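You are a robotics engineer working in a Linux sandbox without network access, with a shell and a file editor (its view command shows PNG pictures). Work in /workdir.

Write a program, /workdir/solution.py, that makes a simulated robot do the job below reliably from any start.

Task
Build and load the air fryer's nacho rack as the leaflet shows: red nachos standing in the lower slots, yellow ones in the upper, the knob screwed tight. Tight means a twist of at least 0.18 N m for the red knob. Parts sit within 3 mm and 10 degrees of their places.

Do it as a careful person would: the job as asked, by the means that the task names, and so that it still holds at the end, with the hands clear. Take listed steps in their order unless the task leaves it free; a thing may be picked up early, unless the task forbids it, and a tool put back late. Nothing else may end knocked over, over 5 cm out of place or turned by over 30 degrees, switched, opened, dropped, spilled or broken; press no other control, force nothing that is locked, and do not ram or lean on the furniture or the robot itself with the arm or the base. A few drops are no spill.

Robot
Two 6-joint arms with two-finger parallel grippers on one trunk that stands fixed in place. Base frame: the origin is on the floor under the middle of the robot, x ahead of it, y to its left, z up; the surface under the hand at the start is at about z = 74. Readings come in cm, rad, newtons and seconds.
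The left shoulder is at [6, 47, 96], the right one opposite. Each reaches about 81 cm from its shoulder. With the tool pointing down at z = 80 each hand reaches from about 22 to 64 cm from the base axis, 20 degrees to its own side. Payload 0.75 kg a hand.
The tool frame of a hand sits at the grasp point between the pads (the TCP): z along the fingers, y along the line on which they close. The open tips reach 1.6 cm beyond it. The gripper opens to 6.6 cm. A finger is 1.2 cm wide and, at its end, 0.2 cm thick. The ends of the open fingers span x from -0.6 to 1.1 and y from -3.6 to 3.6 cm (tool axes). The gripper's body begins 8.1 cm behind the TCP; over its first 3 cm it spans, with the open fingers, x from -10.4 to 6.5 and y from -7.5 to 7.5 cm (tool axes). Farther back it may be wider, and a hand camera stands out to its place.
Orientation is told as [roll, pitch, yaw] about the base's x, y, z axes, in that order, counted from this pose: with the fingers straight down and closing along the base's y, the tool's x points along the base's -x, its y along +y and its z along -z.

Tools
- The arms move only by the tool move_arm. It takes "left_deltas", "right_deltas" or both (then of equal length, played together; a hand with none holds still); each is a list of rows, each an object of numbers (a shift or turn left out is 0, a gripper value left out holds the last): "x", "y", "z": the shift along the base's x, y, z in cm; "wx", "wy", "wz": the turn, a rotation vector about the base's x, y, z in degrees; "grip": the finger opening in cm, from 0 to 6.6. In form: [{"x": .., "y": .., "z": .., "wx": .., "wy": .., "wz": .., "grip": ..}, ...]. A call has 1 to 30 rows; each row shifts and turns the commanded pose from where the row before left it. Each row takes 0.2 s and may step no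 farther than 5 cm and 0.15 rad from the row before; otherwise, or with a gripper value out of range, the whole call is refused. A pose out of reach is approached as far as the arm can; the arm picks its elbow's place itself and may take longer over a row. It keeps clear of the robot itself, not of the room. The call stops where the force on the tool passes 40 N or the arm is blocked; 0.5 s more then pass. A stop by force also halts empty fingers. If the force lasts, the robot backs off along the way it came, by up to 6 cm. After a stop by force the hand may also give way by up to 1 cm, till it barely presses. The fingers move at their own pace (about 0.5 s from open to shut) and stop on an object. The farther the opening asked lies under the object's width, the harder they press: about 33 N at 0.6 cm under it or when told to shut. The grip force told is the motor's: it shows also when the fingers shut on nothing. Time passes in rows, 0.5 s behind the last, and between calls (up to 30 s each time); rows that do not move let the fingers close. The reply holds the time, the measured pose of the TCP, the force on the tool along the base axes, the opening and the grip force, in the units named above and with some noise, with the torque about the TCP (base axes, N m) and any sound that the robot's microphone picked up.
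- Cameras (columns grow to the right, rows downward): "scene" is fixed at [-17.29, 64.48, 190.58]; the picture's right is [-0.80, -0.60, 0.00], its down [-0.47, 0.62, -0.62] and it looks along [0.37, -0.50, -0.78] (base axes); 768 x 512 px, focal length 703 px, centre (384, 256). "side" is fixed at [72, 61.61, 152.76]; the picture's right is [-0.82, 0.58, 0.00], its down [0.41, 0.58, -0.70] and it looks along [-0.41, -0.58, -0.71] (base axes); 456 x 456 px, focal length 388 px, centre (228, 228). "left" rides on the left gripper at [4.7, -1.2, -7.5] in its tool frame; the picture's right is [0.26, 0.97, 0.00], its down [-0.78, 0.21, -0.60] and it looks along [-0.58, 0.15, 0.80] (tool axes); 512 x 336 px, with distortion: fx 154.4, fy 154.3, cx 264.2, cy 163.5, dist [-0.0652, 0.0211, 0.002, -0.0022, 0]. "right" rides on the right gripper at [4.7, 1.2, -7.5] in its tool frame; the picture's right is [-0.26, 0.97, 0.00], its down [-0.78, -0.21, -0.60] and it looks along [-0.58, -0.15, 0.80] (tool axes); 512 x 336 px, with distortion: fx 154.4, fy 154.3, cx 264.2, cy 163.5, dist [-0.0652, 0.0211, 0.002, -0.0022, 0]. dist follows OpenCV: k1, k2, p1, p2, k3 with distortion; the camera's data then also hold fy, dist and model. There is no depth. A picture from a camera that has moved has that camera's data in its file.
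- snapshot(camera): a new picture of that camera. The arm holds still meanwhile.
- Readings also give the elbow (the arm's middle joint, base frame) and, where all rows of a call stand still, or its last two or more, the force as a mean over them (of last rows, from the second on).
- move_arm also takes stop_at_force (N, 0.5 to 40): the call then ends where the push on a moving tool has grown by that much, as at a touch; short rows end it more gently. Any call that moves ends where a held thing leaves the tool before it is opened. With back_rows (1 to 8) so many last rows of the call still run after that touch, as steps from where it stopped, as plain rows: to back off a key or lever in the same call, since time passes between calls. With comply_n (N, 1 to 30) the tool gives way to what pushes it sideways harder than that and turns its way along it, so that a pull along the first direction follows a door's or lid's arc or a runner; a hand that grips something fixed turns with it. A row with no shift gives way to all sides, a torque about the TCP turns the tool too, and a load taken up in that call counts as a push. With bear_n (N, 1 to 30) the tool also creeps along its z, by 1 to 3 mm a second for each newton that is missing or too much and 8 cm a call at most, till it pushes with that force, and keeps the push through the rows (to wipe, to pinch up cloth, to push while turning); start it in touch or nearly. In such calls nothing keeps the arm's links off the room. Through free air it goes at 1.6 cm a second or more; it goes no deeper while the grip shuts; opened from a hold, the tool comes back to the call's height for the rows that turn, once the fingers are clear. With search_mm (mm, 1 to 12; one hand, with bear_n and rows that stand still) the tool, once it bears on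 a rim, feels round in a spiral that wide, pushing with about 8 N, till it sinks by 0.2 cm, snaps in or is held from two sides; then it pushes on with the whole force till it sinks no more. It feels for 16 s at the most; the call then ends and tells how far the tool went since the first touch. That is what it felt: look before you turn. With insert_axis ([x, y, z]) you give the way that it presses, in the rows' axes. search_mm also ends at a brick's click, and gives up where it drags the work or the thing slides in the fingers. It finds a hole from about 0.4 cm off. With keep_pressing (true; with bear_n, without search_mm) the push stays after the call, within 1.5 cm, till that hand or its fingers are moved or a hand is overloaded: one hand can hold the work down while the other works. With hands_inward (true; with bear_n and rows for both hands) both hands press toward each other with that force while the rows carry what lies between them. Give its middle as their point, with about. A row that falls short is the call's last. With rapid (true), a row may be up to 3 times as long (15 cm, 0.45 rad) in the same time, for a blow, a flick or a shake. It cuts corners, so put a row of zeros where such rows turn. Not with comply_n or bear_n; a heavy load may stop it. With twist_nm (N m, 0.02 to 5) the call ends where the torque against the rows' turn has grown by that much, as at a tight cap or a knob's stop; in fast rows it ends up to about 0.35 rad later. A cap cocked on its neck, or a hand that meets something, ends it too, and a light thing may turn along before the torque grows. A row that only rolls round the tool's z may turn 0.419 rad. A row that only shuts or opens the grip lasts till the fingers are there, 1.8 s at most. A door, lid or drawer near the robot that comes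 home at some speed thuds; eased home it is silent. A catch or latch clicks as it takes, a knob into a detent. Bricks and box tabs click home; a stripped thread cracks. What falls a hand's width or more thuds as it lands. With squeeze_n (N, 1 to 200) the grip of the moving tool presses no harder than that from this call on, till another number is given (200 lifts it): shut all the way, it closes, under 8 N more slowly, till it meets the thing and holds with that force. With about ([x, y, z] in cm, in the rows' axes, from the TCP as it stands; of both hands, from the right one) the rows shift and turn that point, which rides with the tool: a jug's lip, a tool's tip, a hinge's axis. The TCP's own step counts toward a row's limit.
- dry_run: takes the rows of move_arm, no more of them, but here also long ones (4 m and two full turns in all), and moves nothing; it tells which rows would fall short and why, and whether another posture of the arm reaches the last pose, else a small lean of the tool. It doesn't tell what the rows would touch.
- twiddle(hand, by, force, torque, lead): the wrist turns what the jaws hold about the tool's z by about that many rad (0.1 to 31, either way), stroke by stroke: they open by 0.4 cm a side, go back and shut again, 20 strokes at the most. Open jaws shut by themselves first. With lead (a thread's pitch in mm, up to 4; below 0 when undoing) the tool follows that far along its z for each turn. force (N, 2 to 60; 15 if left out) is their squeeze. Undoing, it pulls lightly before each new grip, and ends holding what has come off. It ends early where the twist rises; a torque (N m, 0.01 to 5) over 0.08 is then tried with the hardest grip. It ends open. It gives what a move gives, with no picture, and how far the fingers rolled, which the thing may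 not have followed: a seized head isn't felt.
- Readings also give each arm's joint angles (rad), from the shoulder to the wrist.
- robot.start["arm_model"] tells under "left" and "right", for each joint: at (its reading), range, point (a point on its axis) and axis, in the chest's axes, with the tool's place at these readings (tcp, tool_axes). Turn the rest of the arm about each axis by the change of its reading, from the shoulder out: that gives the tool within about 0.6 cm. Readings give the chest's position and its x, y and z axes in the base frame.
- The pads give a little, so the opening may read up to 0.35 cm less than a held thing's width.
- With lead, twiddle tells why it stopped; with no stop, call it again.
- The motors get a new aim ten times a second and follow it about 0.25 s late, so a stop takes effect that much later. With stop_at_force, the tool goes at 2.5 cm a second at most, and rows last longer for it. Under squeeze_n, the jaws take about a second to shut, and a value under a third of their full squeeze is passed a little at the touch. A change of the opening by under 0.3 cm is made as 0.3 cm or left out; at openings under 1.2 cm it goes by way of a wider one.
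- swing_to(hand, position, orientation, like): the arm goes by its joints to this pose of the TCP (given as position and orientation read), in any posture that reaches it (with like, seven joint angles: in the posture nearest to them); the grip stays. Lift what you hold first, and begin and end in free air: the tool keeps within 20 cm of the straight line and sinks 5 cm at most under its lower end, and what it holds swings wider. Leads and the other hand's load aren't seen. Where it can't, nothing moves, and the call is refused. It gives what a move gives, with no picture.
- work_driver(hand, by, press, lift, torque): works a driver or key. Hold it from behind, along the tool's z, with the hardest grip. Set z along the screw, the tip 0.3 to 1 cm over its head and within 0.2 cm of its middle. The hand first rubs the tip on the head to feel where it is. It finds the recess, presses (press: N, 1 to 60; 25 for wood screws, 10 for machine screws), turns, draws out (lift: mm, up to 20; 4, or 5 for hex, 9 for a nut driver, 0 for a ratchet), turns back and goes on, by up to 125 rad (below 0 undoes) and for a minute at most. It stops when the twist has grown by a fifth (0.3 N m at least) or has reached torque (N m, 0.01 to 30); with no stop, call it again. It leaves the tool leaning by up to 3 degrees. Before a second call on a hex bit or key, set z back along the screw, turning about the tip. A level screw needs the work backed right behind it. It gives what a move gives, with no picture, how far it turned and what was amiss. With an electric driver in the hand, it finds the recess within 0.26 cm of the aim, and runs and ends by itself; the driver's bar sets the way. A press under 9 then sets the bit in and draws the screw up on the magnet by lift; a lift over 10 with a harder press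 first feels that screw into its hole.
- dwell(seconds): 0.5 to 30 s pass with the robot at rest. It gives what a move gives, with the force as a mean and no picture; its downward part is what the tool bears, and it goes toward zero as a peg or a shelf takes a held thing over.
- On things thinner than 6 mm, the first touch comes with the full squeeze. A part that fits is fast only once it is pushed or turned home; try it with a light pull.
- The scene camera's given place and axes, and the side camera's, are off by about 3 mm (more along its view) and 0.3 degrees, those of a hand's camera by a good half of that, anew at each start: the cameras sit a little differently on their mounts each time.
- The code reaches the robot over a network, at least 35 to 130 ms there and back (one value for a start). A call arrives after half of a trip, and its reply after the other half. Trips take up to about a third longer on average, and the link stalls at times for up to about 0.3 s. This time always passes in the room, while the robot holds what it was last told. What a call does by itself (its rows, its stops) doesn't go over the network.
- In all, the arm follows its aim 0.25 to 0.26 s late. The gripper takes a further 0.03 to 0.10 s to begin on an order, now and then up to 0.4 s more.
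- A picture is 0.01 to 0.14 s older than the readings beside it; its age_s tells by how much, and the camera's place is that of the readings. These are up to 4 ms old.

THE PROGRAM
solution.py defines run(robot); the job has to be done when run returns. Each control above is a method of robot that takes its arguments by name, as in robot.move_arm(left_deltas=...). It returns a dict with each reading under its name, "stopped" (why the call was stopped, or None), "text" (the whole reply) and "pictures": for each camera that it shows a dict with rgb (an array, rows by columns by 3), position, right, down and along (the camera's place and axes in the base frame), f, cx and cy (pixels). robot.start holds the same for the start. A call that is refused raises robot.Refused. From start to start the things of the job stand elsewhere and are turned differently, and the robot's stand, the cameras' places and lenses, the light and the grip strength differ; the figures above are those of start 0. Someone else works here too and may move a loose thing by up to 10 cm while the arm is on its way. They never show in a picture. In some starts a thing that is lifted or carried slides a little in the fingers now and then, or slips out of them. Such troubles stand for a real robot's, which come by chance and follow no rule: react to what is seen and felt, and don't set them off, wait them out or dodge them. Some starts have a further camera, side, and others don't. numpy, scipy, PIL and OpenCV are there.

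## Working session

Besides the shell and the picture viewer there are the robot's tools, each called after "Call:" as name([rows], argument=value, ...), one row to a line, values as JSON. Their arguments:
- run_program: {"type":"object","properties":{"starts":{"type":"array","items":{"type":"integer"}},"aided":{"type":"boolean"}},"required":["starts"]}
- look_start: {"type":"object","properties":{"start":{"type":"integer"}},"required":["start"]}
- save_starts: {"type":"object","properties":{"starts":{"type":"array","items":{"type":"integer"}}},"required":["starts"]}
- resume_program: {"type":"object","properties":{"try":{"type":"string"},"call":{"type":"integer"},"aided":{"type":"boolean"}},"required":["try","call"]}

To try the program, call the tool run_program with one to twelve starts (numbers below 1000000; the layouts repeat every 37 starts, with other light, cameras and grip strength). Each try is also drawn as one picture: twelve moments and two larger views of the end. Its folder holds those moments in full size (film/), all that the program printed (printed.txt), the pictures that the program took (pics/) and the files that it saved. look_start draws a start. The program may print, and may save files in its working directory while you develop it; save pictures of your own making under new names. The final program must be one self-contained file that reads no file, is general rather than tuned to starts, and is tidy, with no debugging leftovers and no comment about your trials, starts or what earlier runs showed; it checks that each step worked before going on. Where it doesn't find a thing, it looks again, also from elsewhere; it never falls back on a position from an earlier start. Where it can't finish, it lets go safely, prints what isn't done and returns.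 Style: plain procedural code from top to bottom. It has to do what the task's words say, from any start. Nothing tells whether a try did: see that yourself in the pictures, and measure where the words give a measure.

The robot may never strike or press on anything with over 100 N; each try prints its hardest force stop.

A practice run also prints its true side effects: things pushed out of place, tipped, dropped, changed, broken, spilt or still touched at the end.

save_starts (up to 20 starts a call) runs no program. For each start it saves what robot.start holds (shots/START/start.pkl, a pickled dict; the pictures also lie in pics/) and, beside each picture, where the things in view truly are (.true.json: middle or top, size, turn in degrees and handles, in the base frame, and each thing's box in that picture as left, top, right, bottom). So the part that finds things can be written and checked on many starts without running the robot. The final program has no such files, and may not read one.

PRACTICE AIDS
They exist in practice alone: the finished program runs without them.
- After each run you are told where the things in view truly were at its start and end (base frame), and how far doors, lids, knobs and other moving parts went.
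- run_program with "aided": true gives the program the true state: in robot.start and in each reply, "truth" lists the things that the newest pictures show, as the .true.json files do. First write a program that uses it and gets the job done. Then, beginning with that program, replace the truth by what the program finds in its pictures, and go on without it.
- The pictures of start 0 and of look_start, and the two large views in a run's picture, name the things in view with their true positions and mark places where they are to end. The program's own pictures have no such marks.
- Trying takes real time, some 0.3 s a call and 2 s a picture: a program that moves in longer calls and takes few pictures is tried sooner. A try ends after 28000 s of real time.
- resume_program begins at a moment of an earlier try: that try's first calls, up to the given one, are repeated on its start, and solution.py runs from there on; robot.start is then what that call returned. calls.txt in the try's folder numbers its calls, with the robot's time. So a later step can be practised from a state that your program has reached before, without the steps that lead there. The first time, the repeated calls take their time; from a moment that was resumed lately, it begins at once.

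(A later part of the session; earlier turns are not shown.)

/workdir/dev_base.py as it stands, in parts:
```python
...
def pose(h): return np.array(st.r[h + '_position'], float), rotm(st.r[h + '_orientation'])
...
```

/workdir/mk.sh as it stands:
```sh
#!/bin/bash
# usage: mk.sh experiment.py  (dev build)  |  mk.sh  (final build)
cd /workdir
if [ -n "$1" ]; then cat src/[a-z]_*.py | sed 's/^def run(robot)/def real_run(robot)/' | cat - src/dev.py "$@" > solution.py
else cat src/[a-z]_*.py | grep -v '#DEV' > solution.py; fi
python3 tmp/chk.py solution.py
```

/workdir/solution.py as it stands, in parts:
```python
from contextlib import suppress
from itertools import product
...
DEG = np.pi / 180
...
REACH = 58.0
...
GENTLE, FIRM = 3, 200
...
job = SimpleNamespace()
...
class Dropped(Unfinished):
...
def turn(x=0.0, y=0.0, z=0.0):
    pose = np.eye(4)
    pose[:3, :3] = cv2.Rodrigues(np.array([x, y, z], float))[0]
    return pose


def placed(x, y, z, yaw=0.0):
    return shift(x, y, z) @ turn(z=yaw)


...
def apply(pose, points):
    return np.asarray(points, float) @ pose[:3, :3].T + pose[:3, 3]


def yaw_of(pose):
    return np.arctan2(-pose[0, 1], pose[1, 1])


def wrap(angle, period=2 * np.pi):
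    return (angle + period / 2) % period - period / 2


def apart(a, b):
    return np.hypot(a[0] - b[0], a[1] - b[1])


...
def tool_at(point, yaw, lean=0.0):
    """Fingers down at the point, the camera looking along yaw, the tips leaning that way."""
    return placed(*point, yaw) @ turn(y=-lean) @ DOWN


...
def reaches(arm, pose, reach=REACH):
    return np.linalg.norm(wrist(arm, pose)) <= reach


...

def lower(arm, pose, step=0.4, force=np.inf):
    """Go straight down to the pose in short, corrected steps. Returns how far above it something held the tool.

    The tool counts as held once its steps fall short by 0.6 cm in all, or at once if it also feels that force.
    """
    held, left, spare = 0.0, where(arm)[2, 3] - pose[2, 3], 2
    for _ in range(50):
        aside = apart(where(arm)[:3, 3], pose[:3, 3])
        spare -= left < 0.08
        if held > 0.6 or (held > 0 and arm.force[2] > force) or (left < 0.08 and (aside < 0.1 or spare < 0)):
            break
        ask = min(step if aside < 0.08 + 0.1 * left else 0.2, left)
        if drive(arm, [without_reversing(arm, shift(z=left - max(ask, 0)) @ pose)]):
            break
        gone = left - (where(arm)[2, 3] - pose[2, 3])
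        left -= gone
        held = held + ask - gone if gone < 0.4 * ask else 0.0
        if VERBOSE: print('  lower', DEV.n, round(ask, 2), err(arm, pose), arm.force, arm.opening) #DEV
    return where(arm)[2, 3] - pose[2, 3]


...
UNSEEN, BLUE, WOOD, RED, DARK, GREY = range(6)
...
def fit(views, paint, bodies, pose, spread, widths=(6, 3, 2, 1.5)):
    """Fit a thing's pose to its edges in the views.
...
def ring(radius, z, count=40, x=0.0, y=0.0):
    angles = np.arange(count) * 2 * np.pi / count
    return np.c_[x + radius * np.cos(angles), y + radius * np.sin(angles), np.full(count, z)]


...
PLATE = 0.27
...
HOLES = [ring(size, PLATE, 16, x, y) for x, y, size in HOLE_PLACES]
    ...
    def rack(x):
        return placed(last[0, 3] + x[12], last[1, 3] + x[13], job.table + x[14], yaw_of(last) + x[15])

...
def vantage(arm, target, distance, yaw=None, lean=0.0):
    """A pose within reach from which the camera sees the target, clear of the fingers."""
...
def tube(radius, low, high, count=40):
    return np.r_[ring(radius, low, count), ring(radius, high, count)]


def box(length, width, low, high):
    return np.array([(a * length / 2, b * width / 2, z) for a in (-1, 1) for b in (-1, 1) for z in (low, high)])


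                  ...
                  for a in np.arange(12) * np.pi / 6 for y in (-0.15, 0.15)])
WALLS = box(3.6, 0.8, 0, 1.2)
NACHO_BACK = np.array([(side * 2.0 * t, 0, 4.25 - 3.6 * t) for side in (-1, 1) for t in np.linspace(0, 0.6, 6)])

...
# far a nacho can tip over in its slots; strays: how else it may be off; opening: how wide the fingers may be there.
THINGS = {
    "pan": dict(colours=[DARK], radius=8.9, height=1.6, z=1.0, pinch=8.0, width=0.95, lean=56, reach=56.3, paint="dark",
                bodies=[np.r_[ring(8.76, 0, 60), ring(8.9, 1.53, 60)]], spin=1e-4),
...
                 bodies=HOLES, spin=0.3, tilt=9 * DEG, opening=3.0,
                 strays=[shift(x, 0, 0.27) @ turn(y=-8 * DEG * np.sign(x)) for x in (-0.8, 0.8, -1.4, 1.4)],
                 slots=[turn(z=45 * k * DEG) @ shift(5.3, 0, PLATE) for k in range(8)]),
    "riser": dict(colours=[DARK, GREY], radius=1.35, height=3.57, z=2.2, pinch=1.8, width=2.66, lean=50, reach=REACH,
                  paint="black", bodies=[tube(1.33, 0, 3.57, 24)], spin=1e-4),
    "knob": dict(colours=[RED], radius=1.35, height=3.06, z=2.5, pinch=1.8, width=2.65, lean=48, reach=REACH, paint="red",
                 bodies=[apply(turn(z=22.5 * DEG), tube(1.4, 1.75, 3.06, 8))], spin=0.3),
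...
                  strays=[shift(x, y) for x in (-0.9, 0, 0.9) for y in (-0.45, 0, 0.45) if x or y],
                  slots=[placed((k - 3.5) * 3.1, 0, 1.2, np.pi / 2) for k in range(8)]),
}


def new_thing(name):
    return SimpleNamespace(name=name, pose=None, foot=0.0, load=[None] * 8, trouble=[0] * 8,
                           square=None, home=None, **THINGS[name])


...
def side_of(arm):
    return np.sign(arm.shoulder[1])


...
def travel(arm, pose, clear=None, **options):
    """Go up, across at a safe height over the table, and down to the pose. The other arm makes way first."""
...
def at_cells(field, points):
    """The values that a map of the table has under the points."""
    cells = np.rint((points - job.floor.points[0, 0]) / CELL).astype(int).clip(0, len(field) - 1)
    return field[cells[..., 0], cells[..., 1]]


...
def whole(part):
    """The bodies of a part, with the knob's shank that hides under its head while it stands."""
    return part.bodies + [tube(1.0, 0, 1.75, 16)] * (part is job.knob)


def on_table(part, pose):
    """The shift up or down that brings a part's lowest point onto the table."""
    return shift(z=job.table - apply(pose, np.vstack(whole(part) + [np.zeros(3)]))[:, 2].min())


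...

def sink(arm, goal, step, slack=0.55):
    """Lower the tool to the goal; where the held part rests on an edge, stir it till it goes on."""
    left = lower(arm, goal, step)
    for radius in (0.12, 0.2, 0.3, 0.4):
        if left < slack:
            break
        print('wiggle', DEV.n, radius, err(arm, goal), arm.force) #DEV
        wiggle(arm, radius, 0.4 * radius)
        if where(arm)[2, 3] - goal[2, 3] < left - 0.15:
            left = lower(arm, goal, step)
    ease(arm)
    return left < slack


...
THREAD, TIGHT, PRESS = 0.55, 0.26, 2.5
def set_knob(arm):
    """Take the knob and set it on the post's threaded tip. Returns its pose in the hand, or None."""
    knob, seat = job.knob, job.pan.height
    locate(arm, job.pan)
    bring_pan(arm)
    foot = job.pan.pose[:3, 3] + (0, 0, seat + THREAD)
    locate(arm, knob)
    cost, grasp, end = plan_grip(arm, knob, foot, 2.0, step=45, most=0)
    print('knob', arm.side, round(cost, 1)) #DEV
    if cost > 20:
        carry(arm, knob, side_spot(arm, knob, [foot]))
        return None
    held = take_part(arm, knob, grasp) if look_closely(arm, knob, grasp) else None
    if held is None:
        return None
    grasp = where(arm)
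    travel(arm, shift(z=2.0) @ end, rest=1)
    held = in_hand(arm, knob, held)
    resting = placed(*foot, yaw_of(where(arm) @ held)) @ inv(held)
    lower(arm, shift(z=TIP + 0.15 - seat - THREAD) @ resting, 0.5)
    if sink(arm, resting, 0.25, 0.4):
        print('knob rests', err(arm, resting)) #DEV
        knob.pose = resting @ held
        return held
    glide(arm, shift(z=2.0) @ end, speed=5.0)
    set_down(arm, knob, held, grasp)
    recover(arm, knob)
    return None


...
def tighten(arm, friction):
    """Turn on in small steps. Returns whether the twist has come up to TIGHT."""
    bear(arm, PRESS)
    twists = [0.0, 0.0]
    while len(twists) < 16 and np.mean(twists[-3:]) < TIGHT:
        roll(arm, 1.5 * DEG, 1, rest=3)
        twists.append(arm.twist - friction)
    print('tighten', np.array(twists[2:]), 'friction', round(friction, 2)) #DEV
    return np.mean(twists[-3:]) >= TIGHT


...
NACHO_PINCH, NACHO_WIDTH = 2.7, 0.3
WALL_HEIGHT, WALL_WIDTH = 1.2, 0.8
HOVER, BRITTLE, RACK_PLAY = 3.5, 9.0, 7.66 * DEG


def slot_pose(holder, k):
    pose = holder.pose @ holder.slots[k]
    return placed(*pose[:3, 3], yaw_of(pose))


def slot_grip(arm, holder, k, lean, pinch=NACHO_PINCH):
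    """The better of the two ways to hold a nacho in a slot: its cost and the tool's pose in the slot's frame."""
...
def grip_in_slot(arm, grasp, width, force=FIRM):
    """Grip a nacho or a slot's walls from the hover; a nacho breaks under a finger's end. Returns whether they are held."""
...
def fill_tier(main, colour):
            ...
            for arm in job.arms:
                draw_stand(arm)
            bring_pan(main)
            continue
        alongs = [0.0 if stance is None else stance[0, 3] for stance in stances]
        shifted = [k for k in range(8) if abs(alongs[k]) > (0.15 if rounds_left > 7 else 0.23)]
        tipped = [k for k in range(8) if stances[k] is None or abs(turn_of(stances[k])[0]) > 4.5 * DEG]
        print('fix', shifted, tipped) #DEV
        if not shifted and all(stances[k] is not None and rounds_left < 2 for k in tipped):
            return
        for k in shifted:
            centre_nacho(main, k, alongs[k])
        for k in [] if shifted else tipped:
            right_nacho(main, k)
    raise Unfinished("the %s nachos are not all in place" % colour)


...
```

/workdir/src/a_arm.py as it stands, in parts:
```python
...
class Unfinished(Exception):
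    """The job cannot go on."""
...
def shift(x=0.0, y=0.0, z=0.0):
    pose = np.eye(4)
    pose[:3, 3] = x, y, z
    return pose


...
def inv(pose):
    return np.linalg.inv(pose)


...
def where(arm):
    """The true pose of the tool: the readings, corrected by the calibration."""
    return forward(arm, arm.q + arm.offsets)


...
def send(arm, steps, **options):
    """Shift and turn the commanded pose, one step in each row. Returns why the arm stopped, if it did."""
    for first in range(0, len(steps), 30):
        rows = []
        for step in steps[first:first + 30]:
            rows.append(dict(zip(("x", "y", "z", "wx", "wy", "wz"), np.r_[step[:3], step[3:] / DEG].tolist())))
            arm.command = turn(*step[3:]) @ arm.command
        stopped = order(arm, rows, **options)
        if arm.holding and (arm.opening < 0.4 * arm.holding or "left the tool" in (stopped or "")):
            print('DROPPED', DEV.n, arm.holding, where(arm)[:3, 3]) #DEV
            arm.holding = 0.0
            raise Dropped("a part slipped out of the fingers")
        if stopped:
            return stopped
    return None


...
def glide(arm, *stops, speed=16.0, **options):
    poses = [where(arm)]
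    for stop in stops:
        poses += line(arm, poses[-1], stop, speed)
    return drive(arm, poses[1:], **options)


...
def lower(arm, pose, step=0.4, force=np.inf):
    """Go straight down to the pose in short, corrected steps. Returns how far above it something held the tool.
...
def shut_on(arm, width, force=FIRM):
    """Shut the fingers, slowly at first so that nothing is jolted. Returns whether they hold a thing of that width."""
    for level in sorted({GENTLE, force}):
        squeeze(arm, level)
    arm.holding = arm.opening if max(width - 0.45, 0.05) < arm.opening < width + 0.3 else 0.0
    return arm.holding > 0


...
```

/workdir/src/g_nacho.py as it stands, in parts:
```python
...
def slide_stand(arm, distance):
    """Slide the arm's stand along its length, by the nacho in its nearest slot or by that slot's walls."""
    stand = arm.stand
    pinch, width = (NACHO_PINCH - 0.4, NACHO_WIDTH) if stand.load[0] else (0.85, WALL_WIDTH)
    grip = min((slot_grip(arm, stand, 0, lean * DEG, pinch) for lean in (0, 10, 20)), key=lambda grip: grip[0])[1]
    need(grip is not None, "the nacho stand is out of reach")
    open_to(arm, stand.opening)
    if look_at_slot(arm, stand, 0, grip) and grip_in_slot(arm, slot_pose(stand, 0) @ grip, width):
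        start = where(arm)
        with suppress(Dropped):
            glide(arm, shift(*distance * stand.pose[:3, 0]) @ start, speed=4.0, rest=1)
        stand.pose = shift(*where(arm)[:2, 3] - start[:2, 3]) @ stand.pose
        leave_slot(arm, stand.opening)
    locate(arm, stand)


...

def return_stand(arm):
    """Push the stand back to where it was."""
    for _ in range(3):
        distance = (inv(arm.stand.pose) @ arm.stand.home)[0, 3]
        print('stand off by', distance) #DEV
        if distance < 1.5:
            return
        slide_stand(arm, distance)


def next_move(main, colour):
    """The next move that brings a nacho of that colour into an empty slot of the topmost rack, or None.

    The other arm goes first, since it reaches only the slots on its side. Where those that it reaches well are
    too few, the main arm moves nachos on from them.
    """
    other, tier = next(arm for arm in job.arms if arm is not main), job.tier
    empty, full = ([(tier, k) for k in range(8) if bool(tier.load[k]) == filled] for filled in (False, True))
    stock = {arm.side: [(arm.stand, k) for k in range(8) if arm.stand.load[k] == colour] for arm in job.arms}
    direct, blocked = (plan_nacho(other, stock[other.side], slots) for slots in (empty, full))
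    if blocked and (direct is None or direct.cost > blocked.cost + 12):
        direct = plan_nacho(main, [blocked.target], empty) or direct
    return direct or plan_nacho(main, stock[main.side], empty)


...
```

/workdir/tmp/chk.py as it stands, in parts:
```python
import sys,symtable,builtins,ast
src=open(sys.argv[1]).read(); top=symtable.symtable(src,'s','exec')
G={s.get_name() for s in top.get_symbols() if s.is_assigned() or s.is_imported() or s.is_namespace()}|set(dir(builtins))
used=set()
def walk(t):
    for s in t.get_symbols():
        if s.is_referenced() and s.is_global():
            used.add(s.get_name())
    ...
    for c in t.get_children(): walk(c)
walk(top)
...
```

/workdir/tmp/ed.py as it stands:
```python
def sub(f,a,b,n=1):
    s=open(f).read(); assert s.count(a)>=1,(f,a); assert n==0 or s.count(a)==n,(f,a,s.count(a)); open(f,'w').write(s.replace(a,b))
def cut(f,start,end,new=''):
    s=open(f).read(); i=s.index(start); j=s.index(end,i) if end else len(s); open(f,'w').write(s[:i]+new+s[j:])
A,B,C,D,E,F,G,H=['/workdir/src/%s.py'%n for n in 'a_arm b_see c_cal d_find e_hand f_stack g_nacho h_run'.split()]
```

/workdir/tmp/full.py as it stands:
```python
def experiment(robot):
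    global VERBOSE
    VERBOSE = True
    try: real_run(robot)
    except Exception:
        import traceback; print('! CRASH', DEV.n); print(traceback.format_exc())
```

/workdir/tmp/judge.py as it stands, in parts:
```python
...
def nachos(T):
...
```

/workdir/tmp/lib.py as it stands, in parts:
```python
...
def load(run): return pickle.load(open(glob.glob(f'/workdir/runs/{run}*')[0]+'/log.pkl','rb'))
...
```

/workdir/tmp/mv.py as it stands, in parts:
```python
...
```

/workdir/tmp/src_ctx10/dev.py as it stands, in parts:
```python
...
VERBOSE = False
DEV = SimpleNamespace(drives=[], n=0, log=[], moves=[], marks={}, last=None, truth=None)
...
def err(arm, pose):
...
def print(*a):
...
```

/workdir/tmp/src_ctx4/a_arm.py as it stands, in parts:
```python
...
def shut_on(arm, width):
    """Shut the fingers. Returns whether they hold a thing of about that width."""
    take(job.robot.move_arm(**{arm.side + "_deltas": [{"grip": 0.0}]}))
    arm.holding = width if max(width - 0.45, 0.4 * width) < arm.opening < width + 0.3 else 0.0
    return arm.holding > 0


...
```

```bash
cd /workdir && python3 tmp/mv.py 053_start16 1134 1146 | cut -c1-170; python3 - <<'E'
import pickle,glob,numpy as np,re
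# openings while nachos are held, and when shut on nothing
H=[];N=[]
for d in sorted(glob.glob('/workdir/runs/05[0-3]_*')):
    M=pickle.load(open(d+'/mov.pkl','rb'))
    for n,name,kw,o in M:
        tag=o.get('tag','')
        side='left' if 'left_deltas' in kw else 'right'
        if 'set_nacho' in tag and 'leave_slot' not in tag: H.append((o[side+'_opening'],d[-10:],n))
        if 'shut_on<grip_in_slot<take_nacho' in tag and kw.get('squeeze_n')==200: N.append((o[side+'_opening'],d[-10:],n))
for X in (H,N):
    v,c=np.unique([x[0] for x in X],return_counts=True); print(dict(zip(v.tolist(),c.tolist())))
print([x for x in N if x[0]>0.22 or x[0]<0.08])
E
grep -h "^MISSED\|^DROPPED" runs/05[0-3]_*/out.txt | awk '$3<0.6' | cut -c1-80
```

```text
1134 move_ l 1 [ 0.14  0.11 -0.5   0.15 -0.06  0.25] -> [39.85  4.34 85.51] F [ 1.5 -2.4  5.1] 2.85 
1135 move_ l 1 [-0.32  0.05 -0.19  0.14  1.05  0.25] -> [39.67  4.38 85.3 ] F [ 3.6 -3.5  3.5] 2.85 
1136 move_ l 1 [ 0.09 -0.17 -0.51 -0.13 -0.75 -0.7 ] -> [39.81  4.41 84.86] F [ 2.6 -4.2  5.4] 2.85 
1137 move_ l 1 [-0.14 -0.34  0.28 -0.49  0.46 -0.06] -> [39.55  4.34 84.62] F [-11.4  15.4  -0.5] 2.85 
1138 move_ l 1 [ 0.33 -0.04 -0.01 -0.03 -1.04  0.38] -> [39.91  4.15 84.63] F [ 1.9 -2.   2.6] 2.85 
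1139 move_ l 1 [0 0 0 0 0 0] -> [39.88  4.12 84.6 ] F [-0.6  1.1  3.2] 0.33 
1140 move_ l 1 [0 0 0 0 0 0] -> [39.88  4.12 84.59] F [0.1 1.1 3.6] 0.33 
1141 move_ l 3 [ 0.11 -0.16  4.85 -1.61 -1.25 -0.11] -> [39.78  4.21 87.25] F [-1.8  2.3 -6.4] 0.12 
1143 move_ l 1 [0 0 0 0 0 0] -> [39.81  4.16 87.48] F [ 8.3 -9.5 -3.6] 6.6 
1144 move_ l 22 [ 11.7   44.23  -0.65   1.92  -0.11 -36.87] -> [51.69 47.94 89.38] F [-2.1 -0.9  2.5] 6.6 
1146 move_ l 22 [ -5.79  -0.01  -3.98   2.12  -2.93 -87.29] -> [45.88 47.86 85.57] F [3.7 0.9 4. ] 6.6 
{0.11: 110, 0.12: 285, 0.13: 272, 0.14: 445, 0.15: 427, 0.16: 632, 0.17: 244, 0.18: 278, 0.19: 149, 0.2: 322, 0.21: 12, 0.22: 10, 0.23: 25, 0.24: 36, 0.25: 25, 0.26: 9, 0.27: 7}
{0.11: 10, 0.12: 31, 0.13: 26, 0.14: 38, 0.15: 47, 0.16: 55, 0.17: 24, 0.18: 30, 0.19: 15, 0.2: 32, 0.21: 1, 0.22: 2, 0.23: 3, 0.24: 4, 0.25: 3, 0.26: 1, 0.33: 1}
[(0.24, '52_start16', 1413), (0.24, '52_start27', 994), (0.25, '52_start28', 1095), (0.23, '52_start30', 957), (0.25, '52_start30', 1010), (0.23, '52_start32', 436), (0.23, '52_start32', 1034), (0.25, '052_start4', 1159), (0.33, '53_start16', 1140), (0.24, '53_start31', 1231), (0.24, '53_start31', 1259), (0.26, '53_start53', 1313)]
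MISSED 1433 0.3 2.4 [ 4.1  0.5 10.5  0.1 -0.9 -0.1]
MISSED 1403 0.3 3.01 [ 0.5  0.6  3.   0.2 -0.4 -0.1]
MISSED 1056 0.3 2.4 [ 2.8  0.  24.1 -0.1 -0.1  0. ]
DROPPED 1141 0.33 [40.18  4.51 87.24]
```

```bash
cd /workdir && python3 - <<'E'
exec(open('tmp/ed.py').read())
sub(A,'arm.opening < 0.4 * arm.holding','arm.opening < 0.2 * arm.holding')
sub(A,'arm.holding = arm.opening if max(','arm.holding = width if max(')
sub(G,'''    """Slide the arm's stand along its length, by the nacho in its nearest slot or by that slot's walls."""
''','''    """Slide the arm's stand along its length, by the nacho in its nearest slot or by that slot's walls.

    On the way back that end is raised a little, since it may hang over the table's edge and catch there.
    """
''')
sub(G,'''        start = where(arm)
        with suppress(Dropped):
            glide(arm, shift(*distance * stand.pose[:3, 0]) @ start, speed=4.0, rest=1)
''','''        start, raised = where(arm), shift(z=0.8 * (distance > 0))
        end = shift(*distance * stand.pose[:3, 0]) @ start
        with suppress(Dropped):
            glide(arm, raised @ start, raised @ end, speed=4.0, rest=1)
            if VERBOSE: print('  stand slid', err(arm, end)) #DEV
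            lower(arm, shift(z=start[2, 3] - where(arm)[2, 3]) @ where(arm))
''')
cut(G,'def return_stand','def next_move','''def return_stand(arm):
    """Push the stand back to where it was."""
    for _ in range(6):
        distance = (inv(arm.stand.pose) @ arm.stand.home)[0, 3]
        print('stand off by', distance) #DEV
        if distance < 1.5:
            return
        slide_stand(arm, distance)
    raise Unfinished("the %s stand does not slide back" % arm.side)


''')
E
python3 tmp/mv.py 053_start32 578 597 | cut -c1-170; echo; python3 tmp/mv.py 052_start34 818 834 | cut -c1-170;  python3 - <<'E'
import pickle,glob
for r,a,b in (('053_start32',583,592),('052_start34',823,830)):
    for n,name,kw,o in pickle.load(open(glob.glob('/workdir/runs/'+r)[0]+'/mov.pkl','rb')):
        if a<=n<=b: print(n,o['tag'][:60],[(t[1],t[2],t[3]) for t in o['T'] if 'pan' in t[0] or 'rack' in t[0] or 'knob' in t[0]])
E
```

```text
578 move_ r 1 [ 0.59 -0.02 -0.18  0.8  -0.25  0.02] -> [33.44 -2.2  88.09] F [ -7.3 -10.    1.9] 2.65 
579 move_ r 1 [ 0.17  0.24 -0.17  0.87 -0.43  0.05] -> [33.74 -1.8  88.08] F [1.4 2.2 4.1] 2.65 
580 move_ r 1 [-0.17 -0.13 -0.21 -0.53 -0.13  0.  ] -> [33.69 -2.   87.67] F [2.1 4.4 2.7] 2.65 
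581 move_ r 1 [-0.15  0.08 -0.42 -0.13  0.09 -0.02] -> [33.65 -2.   87.46] F [3.1 3.5 3.9] 2.65 
582 move_ r 1 [ 0.06  0.27  0.14  0.2   0.01 -0.09] -> [33.53 -2.03 87.31] F [ -9.  -15.5  -0.4] 2.65 
583 move_ r 1 [ 0.19  0.12 -0.06  0.48  0.11 -0.16] -> [33.6  -1.81 87.26] F [-10.2 -15.3  -1.2] 2.65 
584 move_ r 1 [ 0.02 -0.5  -0.22 -1.13  0.08 -0.15] -> [33.65 -2.01 87.2 ] F [-2.3 -4.2  0.5] 2.65 
585 move_ r 1 [-0.16  0.09 -0.42  0.66  0.32  0.36] -> [33.46 -2.04 86.64] F [2.5 5.2 2.5] 2.65 
586 move_ r 1 [ 0.24  0.03 -0.19  0.1  -0.51 -0.31] -> [33.47 -2.06 86.63] F [-5.2 -7.9  2.3] 2.65 
587 move_ r 1 [ 0.16  0.37  0.04  0.49 -0.63  0.27] -> [33.5  -1.98 86.43] F [ -8.5 -10.2   3.5] 2.65 
588 move_ r 1 [ 0.04 -0.17 -0.23 -0.01  0.27  0.05] -> [33.61 -1.77 86.41] F [ 2.5  6.6 12.1] 2.65 
589 move_ r 1 [-0.12 -0.28 -0.03 -0.62  0.59 -0.42] -> [33.59 -1.79 86.41] F [-3.7 -1.8  2.2] 2.65 
590 move_ r 1 [0 0 0 0 0 0] -> [33.59 -1.79 86.41] F [-3.5 -2.1  1.8] 2.65 
591 move_ r 1 [-0.17 -0.28 -1.6  -1.5   0.89  0.  ] -> [33.59 -1.78 86.38] F [-2.7 -0.9 14.7] 2.65 
592 move_ r 4 [ 0.    0.    0.    0.39  0.22 -5.71] -> [33.62 -1.8  86.37] F [-5.5 -6.3 12.6] 2.65 
593 move_ r 30 [   0.      0.      0.      8.66    4.95 -128.37] -> [33.38 -2.47 86.23] F [-12.5 -17.4  16.7] 2.65 
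594 move_ r 1 [ 0.2   0.34  1.9   1.8  -1.07 -0.  ] -> [33.39 -2.48 86.27] F [-12.1 -18.6   3. ] 2.65 
595 move_ r 1 [0 0 0 0 0 0] -> [33.43 -2.15 86.3 ] F [-2.3 -1.7  3.4] 2.77 
596 move_ r 1 [0 0 0 0 0 0] -> [33.68 -2.25 86.29] F [-2.6 -4.7  1. ] 3.98 
597 move_ r 4 [ 0.18  0.45  6.17  2.22 -1.41  0.05] -> [34.06 -1.9  90.54] F [-0.7 -1.2 -7.1] 3.98 

818 move_ r 1 [-0.22  0.15 -0.51  0.63  0.44  0.15] -> [35.42 -0.6  87.11] F [3.3 4.4 4.1] 2.67 
819 move_ r 1 [ 0.24 -0.06 -0.18  0.36 -0.04 -0.35] -> [35.36 -0.46 87.  ] F [-0.8 -0.6  2.6] 2.67 
820 move_ r 1 [ 0.26 -0.17 -0.06 -0.32 -0.55 -0.22] -> [35.49 -0.48 86.99] F [1.4 3.6 2.9] 2.67 
821 move_ r 1 [-0.12 -0.   -0.25 -0.12 -0.14  0.15] -> [35.54 -0.48 86.79] F [ 8.2 14.5 10.6] 2.67 
822 move_ r 1 [-0.08 -0.07 -0.25  0.18  0.59 -0.18] -> [35.55 -0.47 86.78] F [ 8.8 13.8 12.2] 2.67 
823 move_ r 1 [-0.14 -0.12 -0.25 -0.45  0.32  0.28] -> [35.53 -0.49 86.78] F [1.8 3.  7.1] 2.67 
824 move_ r 1 [ 0.03  0.16  0.1  -0.11  0.08  0.19] -> [35.43 -0.79 86.31] F [-3.6 -7.2  1.3] 2.67 
825 move_ r 1 [-0.21  0.19 -0.55  0.32 -0.13  0.31] -> [35.44 -0.83 86.15] F [ 5.6  5.  14.5] 2.67 
826 move_ r 1 [ 0.16  0.49  0.22  1.04 -0.57 -0.31] -> [35.45 -0.8  86.15] F [ -3.5 -11.   11.6] 2.67 
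827 move_ r 1 [ 0.06  0.32  0.05  0.65 -0.35  0.13] -> [35.58 -0.52 86.16] F [-10.3 -21.3   8.2] 2.67 
828 move_ r 1 [0.   0.   0.32 0.   0.   0.  ] -> [35.55 -0.3  86.14] F [-12.6 -24.5   2.1] 2.67 
829 move_ r 1 [0 0 0 0 0 0] -> [35.53 -0.27 86.14] F [-12.9 -22.8   1.5] 2.67 
830 move_ r 1 [-0.18 -0.3  -1.79 -1.57  0.97 -0.  ] -> [35.55 -0.26 86.14] F [-2.5 -8.7 17.1] 2.67 
831 move_ r 4 [ 0.    0.    0.   -0.02 -0.06 -5.73] -> [35.54 -0.22 86.07] F [ -6.2 -13.1  16.4] 2.67 
832 move_ r 30 [   0.      0.      0.     -0.5    -1.64 -147.49] -> [35.55 -0.09 85.84] F [ 4.2  2.2 17.7] 2.63 
833 move_ r 1 [ 0.23  0.37  2.19  1.92 -1.2   0.  ] -> [35.56 -0.1  85.85] F [-10.  -19.4  -3.1] 2.63 
834 move_ r 1 [0 0 0 0 0 0] -> [35.54 -0.08 85.86] F [-10.6 -19.5  -3.2] 2.67 
583 order<send<drive<lower<set_knob<screw_knob<real_run [([34.0, -3.9, 79.1], -89.0, 0), ([34.0, -4.0, 81.8], 1.0, 0), ([34.0, -3.9, 76.1], -89.0, 0)]
584 order<send<drive<lower<set_knob<screw_knob<real_run [([34.0, -3.9, 79.1], -89.0, 0), ([34.0, -4.0, 81.8], 1.0, 0), ([34.0, -3.9, 76.1], -89.0, 0)]
585 order<send<drive<lower<sink<set_knob<screw_knob [([34.0, -3.9, 79.1], -89.0, 0), ([34.0, -4.0, 81.8], 1.0, 0), ([34.0, -3.9, 76.1], -89.0, 0)]
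586 order<send<drive<lower<sink<set_knob<screw_knob [([34.0, -3.9, 79.1], -89.0, 0), ([34.0, -4.0, 81.8], 1.0, 0), ([34.0, -3.9, 76.1], -89.0, 0)]
587 order<send<drive<lower<sink<set_knob<screw_knob [([34.0, -3.9, 79.1], -89.0, 0), ([34.1, -4.0, 81.9], 1.0, 0), ([34.1, -3.9, 76.2], -89.0, 0)]
588 order<send<drive<lower<sink<set_knob<screw_knob [([34.2, -3.7, 79.1], -90.0, 0), ([34.2, -3.8, 81.8], 0.0, 0), ([34.2, -3.7, 76.1], -91.0, 0)]
589 order<send<drive<lower<sink<set_knob<screw_knob [([34.2, -3.7, 79.1], -90.0, 0), ([34.2, -3.8, 81.8], 0.0, 0), ([34.2, -3.7, 76.1], -91.0, 0)]
590 order<squeeze<turn_knob<screw_knob<real_run<experiment<run [([34.2, -3.7, 79.1], -90.0, 0), ([34.2, -3.8, 81.8], 0.0, 0), ([34.2, -3.7, 76.1], -91.0, 0)]
591 order<send<bear<turn_knob<screw_knob<real_run<experiment [([34.2, -3.7, 79.1], -90.0, 0), ([34.2, -3.8, 81.8], 0.0, 0), ([34.2, -3.7, 76.1], -91.0, 0)]
592 order<send<roll<turn_knob<screw_knob<real_run<experiment [([34.2, -3.7, 79.1], -90.0, 0), ([34.2, -3.8, 81.8], 0.0, 0), ([34.2, -3.7, 76.1], -91.0, 0)]
823 order<send<drive<lower<sink<set_knob<screw_knob [([35.5, -1.0, 79.1], -85.0, 0), ([35.6, -1.0, 81.8], -85.0, 0), ([35.6, -1.1, 76.1], 94.0, 0)]
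824 order<send<drive<lower<sink<set_knob<screw_knob [([35.5, -1.0, 79.1], -85.0, 0), ([35.6, -1.0, 81.8], -85.0, 0), ([35.6, -1.1, 76.1], 94.0, 0)]
825 order<send<drive<lower<sink<set_knob<screw_knob [([35.5, -1.0, 79.1], -85.0, 0), ([35.6, -1.0, 81.8], -85.0, 0), ([35.5, -1.1, 76.1], 94.0, 0)]
826 order<send<drive<lower<sink<set_knob<screw_knob [([35.5, -1.0, 79.1], -85.0, 0), ([35.6, -1.0, 81.9], -85.0, 0), ([35.5, -1.1, 76.2], 94.0, 0)]
827 order<send<drive<lower<sink<set_knob<screw_knob [([35.6, -0.7, 79.1], -85.0, 0), ([35.7, -0.7, 81.9], -85.0, 0), ([35.7, -0.8, 76.2], 95.0, 0)]
828 order<send<ease<sink<set_knob<screw_knob<real_run [([35.7, -0.5, 79.1], -85.0, 0), ([35.7, -0.5, 81.8], -85.0, 0), ([35.7, -0.5, 76.1], 94.0, 0)]
829 order<squeeze<turn_knob<screw_knob<real_run<experiment<run [([35.6, -0.5, 79.1], -86.0, 0), ([35.7, -0.4, 81.8], -86.0, 0), ([35.6, -0.5, 76.1], 94.0, 0)]
830 order<send<bear<turn_knob<screw_knob<real_run<experiment [([35.6, -0.5, 79.1], -86.0, 0), ([35.7, -0.4, 81.8], -86.0, 0), ([35.6, -0.5, 76.1], 94.0, 0)]
```

```bash
cd /workdir && cp -r src tmp/src_ctx12 && python3 - <<'E'
exec(open('tmp/ed.py').read())
sub(A,'def lower(arm, pose, step=0.4, force=np.inf):','def lower(arm, pose, step=0.4, force=np.inf, guided=-np.inf):')
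sub(A,'''or at once if it also feels that force.
''','''or at once if it also feels that force.
    On the last stretch, of length guided, a held part is led by what it goes onto and is not steered any more.
''')
sub(A,'''    for _ in range(50):
        aside =''','''    for _ in range(50):
        if left < guided:
            pose = shift(z=-left) @ where(arm)
        aside =''')
sub(F,'def sink(arm, goal, step, slack=0.55):','def sink(arm, goal, step, slack=0.55, guided=-np.inf):')
sub(F,'left = lower(arm, goal, step)','left = lower(arm, goal, step, guided=guided)',2)
sub(F,'sink(arm, resting, 0.25, 0.4)','sink(arm, resting, 0.25, 0.4, guided=0.4)')
sub(F,'''    return np.mean(twists[-3:]) >= TIGHT
''','''    print("The knob bears a twist of %.2f N m." % np.mean(twists[-3:]))
    return np.mean(twists[-3:]) >= TIGHT
''')
sub(G,'''rounds_left < 2 for k in tipped):
''','''rounds_left < 2 for k in tipped):
            print("The %s nachos stand within %.1f mm of their slots' middles; %d of them lean."
                  % (colour, 10 * max(map(abs, alongs)), len(tipped)))
''')
E
./mk.sh; python3 tmp/chk.py solution.py x; awk 'length>120{print FILENAME":"FNR": "length}' solution.py; wc solution.py; grep -n "DEV\|VERBOSE\|truth" solution.py; awk 'length>120' solution.py
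```

```text
unused: ['run']
solution.py:570: 121
solution.py:661: 122
solution.py:667: 122
solution.py:669: 122
solution.py:1109: 122
solution.py:1132: 123
solution.py:1189: 121
solution.py:1204: 121
solution.py:1215: 124
solution.py:1216: 125
solution.py:1557: 124
solution.py:1699: 121
solution.py:1705: 127
solution.py:1738: 125
 1886 10674 81487 solution.py
    while abs(wrap(yaw - facing)) < 40 * DEG and lean < 45 * DEG and not reaches(arm, tool_at(target, yaw, lean) @ back):
    "rack": dict(colours=[GREY], radius=8.45, height=2.1, z=0.5, pinch=1.62, width=2.4, lean=36, reach=57.5, paint="grey",
    "knob": dict(colours=[RED], radius=1.35, height=3.06, z=2.5, pinch=1.8, width=2.65, lean=48, reach=REACH, paint="red",
    "stand": dict(radius=8.0, z=1.2, paint="wood", bodies=[box(25.0, 7.17, 0, 1.17)], spin=0.1, tilt=6 * DEG, opening=2.4,
            fits.append(fit(views, paint, whole(part), on_table(part, pose) @ pose, spread.T.ravel(), (10, 6, 3, 2, 1.5)))
    """The best way to take a fallen part and set it down at a spot, turned toward upright: cost, grip here, grip there."""
    """Straight legs along which the pan slides to within a distance of the main arm, and as near the other as may be."""
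        gains = np.where(open_way, at_cells(cost, route[-1]) - at_cells(cost, ends), 0) - 0.02 * apart(ends.T, route[-1])
    cost = (4 * np.maximum(4 - gaps, 0) + 40 * np.maximum(3.5 - job.floor.edge, 0) + 0.4 * np.maximum(9 - job.floor.edge, 0)
            + 2 * np.maximum(distance - 53, 0) + 2 * np.maximum(28 - distance, 0) + 0.1 * apart(points.T, part.pose[:3, 3]).T
    """Grip a nacho or a slot's walls from the hover; a nacho breaks under a finger's end. Returns whether they are held."""
    k = min(range(8), key=lambda k: slot_grip(arm, tier, k, 0)[0] + 0.2 * apart(arm.shoulder, slot_pose(tier, k)[:3, 3]))
        gripped = grip_in_slot(arm, placed(*apply(slot, (1.1, 0, 1.3 - NACHO_PINCH)), yaw_of(slot)) @ grip, WALL_WIDTH, GENTLE)
        travel(arm, vantage(arm, apply(stand.pose, (along, 0, 2)), 17, yaw_of(stand.pose) - side_of(arm) * 75 * DEG), rest=1)
```

```bash
cd /workdir && python3 - <<'E'
exec(open('tmp/ed.py').read())
sub(C,'''    while abs(wrap(yaw - facing)) < 40 * DEG and lean < 45 * DEG and not reaches(arm, tool_at(target, yaw, lean) @ back):
''','''    outward = abs(wrap(yaw - facing)) < 40 * DEG
    while outward and lean < 45 * DEG and not reaches(arm, tool_at(target, yaw, lean) @ back):
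''')
cut(D,'THINGS = {','def new_thing','''THINGS = {
    "pan": dict(colours=[DARK], radius=8.9, height=1.6, z=1.0, pinch=8.0, width=0.95, lean=56, reach=56.3,
                paint="dark", bodies=[np.r_[ring(8.76, 0, 60), ring(8.9, 1.53, 60)]], spin=1e-4),
    "rack": dict(colours=[GREY], radius=8.45, height=2.1, z=0.5, pinch=1.62, width=2.4, lean=36, reach=57.5,
                 paint="grey", bodies=HOLES, spin=0.3, tilt=9 * DEG, opening=3.0,
                 strays=[shift(x, 0, 0.27) @ turn(y=-8 * DEG * np.sign(x)) for x in (-0.8, 0.8, -1.4, 1.4)],
                 slots=[turn(z=45 * k * DEG) @ shift(5.3, 0, PLATE) for k in range(8)]),
    "riser": dict(colours=[DARK, GREY], radius=1.35, height=3.57, z=2.2, pinch=1.8, width=2.66, lean=50, reach=REACH,
                  paint="black", bodies=[tube(1.33, 0, 3.57, 24)], spin=1e-4),
    "knob": dict(colours=[RED], radius=1.35, height=3.06, z=2.5, pinch=1.8, width=2.65, lean=48, reach=REACH,
                 paint="red", bodies=[apply(turn(z=22.5 * DEG), tube(1.4, 1.75, 3.06, 8))], spin=0.3),
    "stand": dict(radius=8.0, z=1.2,
                  paint="wood", bodies=[box(25.0, 7.17, 0, 1.17)], spin=0.1, tilt=6 * DEG, opening=2.4,
                  strays=[shift(x, y) for x in (-0.9, 0, 0.9) for y in (-0.45, 0, 0.45) if x or y],
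                  slots=[placed((k - 3.5) * 3.1, 0, 1.2, np.pi / 2) for k in range(8)]),
}


''')
sub(E,'''            fits.append(fit(views, paint, whole(part), on_table(part, pose) @ pose, spread.T.ravel(), (10, 6, 3, 2, 1.5)))
''','''            pose = on_table(part, pose) @ pose
            fits.append(fit(views, paint, whole(part), pose, spread.T.ravel(), (10, 6, 3, 2, 1.5)))
''')
sub(E,'"""The best way to take a fallen part and set it down at a spot, turned toward upright: cost, grip here, grip there."""','"""The best way to take a fallen part and set it down at a spot, more upright: cost, grip here, grip there."""')
sub(E,'"""Straight legs along which the pan slides to within a distance of the main arm, and as near the other as may be."""','"""Straight legs along which the pan slides to within a distance of the main arm, and also toward the other."""')
sub(E,'''        gains = np.where(open_way, at_cells(cost, route[-1]) - at_cells(cost, ends), 0) - 0.02 * apart(ends.T, route[-1])
''','''        gains = np.where(open_way, at_cells(cost, route[-1]) - at_cells(cost, ends), 0)
        gains -= 0.02 * apart(ends.T, route[-1])
''')
sub(E,'''    cost = (4 * np.maximum(4 - gaps, 0) + 40 * np.maximum(3.5 - job.floor.edge, 0) + 0.4 * np.maximum(9 - job.floor.edge, 0)
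            + 2 * np.maximum(distance - 53, 0) + 2 * np.maximum(28 - distance, 0) + 0.1 * apart(points.T, part.pose[:3, 3]).T
''','''    cost = (4 * np.maximum(4 - gaps, 0) + 0.1 * apart(points.T, part.pose[:3, 3]).T
            + 40 * np.maximum(3.5 - job.floor.edge, 0) + 0.4 * np.maximum(9 - job.floor.edge, 0)
            + 2 * np.maximum(distance - 53, 0) + 2 * np.maximum(28 - distance, 0)
''')
sub(G,'''"""Grip a nacho or a slot's walls from the hover; a nacho breaks under a finger's end. Returns whether they are held."""''','''"""Go down from the hover, gently since nachos break, and grip one or a slot's walls. Returns whether it holds."""''')
sub(G,'''    k = min(range(8), key=lambda k: slot_grip(arm, tier, k, 0)[0] + 0.2 * apart(arm.shoulder, slot_pose(tier, k)[:3, 3]))
''','''    k = np.argmin([slot_grip(arm, tier, k, 0)[0] + 0.2 * apart(arm.shoulder, slot_pose(tier, k)[:3, 3])
                   for k in range(8)])
''')
sub(G,'''        gripped = grip_in_slot(arm, placed(*apply(slot, (1.1, 0, 1.3 - NACHO_PINCH)), yaw_of(slot)) @ grip, WALL_WIDTH, GENTLE)
''','''        walls = placed(*apply(slot, (1.1, 0, 1.3 - NACHO_PINCH)), yaw_of(slot))
        gripped = grip_in_slot(arm, walls @ grip, WALL_WIDTH, GENTLE)
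''')
sub(G,'''        travel(arm, vantage(arm, apply(stand.pose, (along, 0, 2)), 17, yaw_of(stand.pose) - side_of(arm) * 75 * DEG), rest=1)
''','''        across = yaw_of(stand.pose) - side_of(arm) * 75 * DEG
        travel(arm, vantage(arm, apply(stand.pose, (along, 0, 2)), 17, across), rest=1)
''')
sub(D,'''WALLS = box(3.6, 0.8, 0, 1.2)
''','''WALL_HEIGHT, WALL_WIDTH = 1.2, 0.8
WALLS = box(3.6, WALL_WIDTH, 0, WALL_HEIGHT)
''')
sub(G,'''WALL_HEIGHT, WALL_WIDTH = 1.2, 0.8
''','')
sub(A,'from contextlib import suppress','''"""Build and load the air fryer's nacho rack: pan, lower rack, riser, red nachos, upper rack, knob, yellow nachos.

Each hand first learns its true pose from pictures of a rack. Things are then found by fitting their outlines to the
pictures of the hand cameras; they are looked at again before each grip, and each step is checked before the next.
"""
from contextlib import suppress''')
E
./mk.sh; awk 'length>120' solution.py; ./mk.sh tmp/full.py
```

```text
(no output)
```

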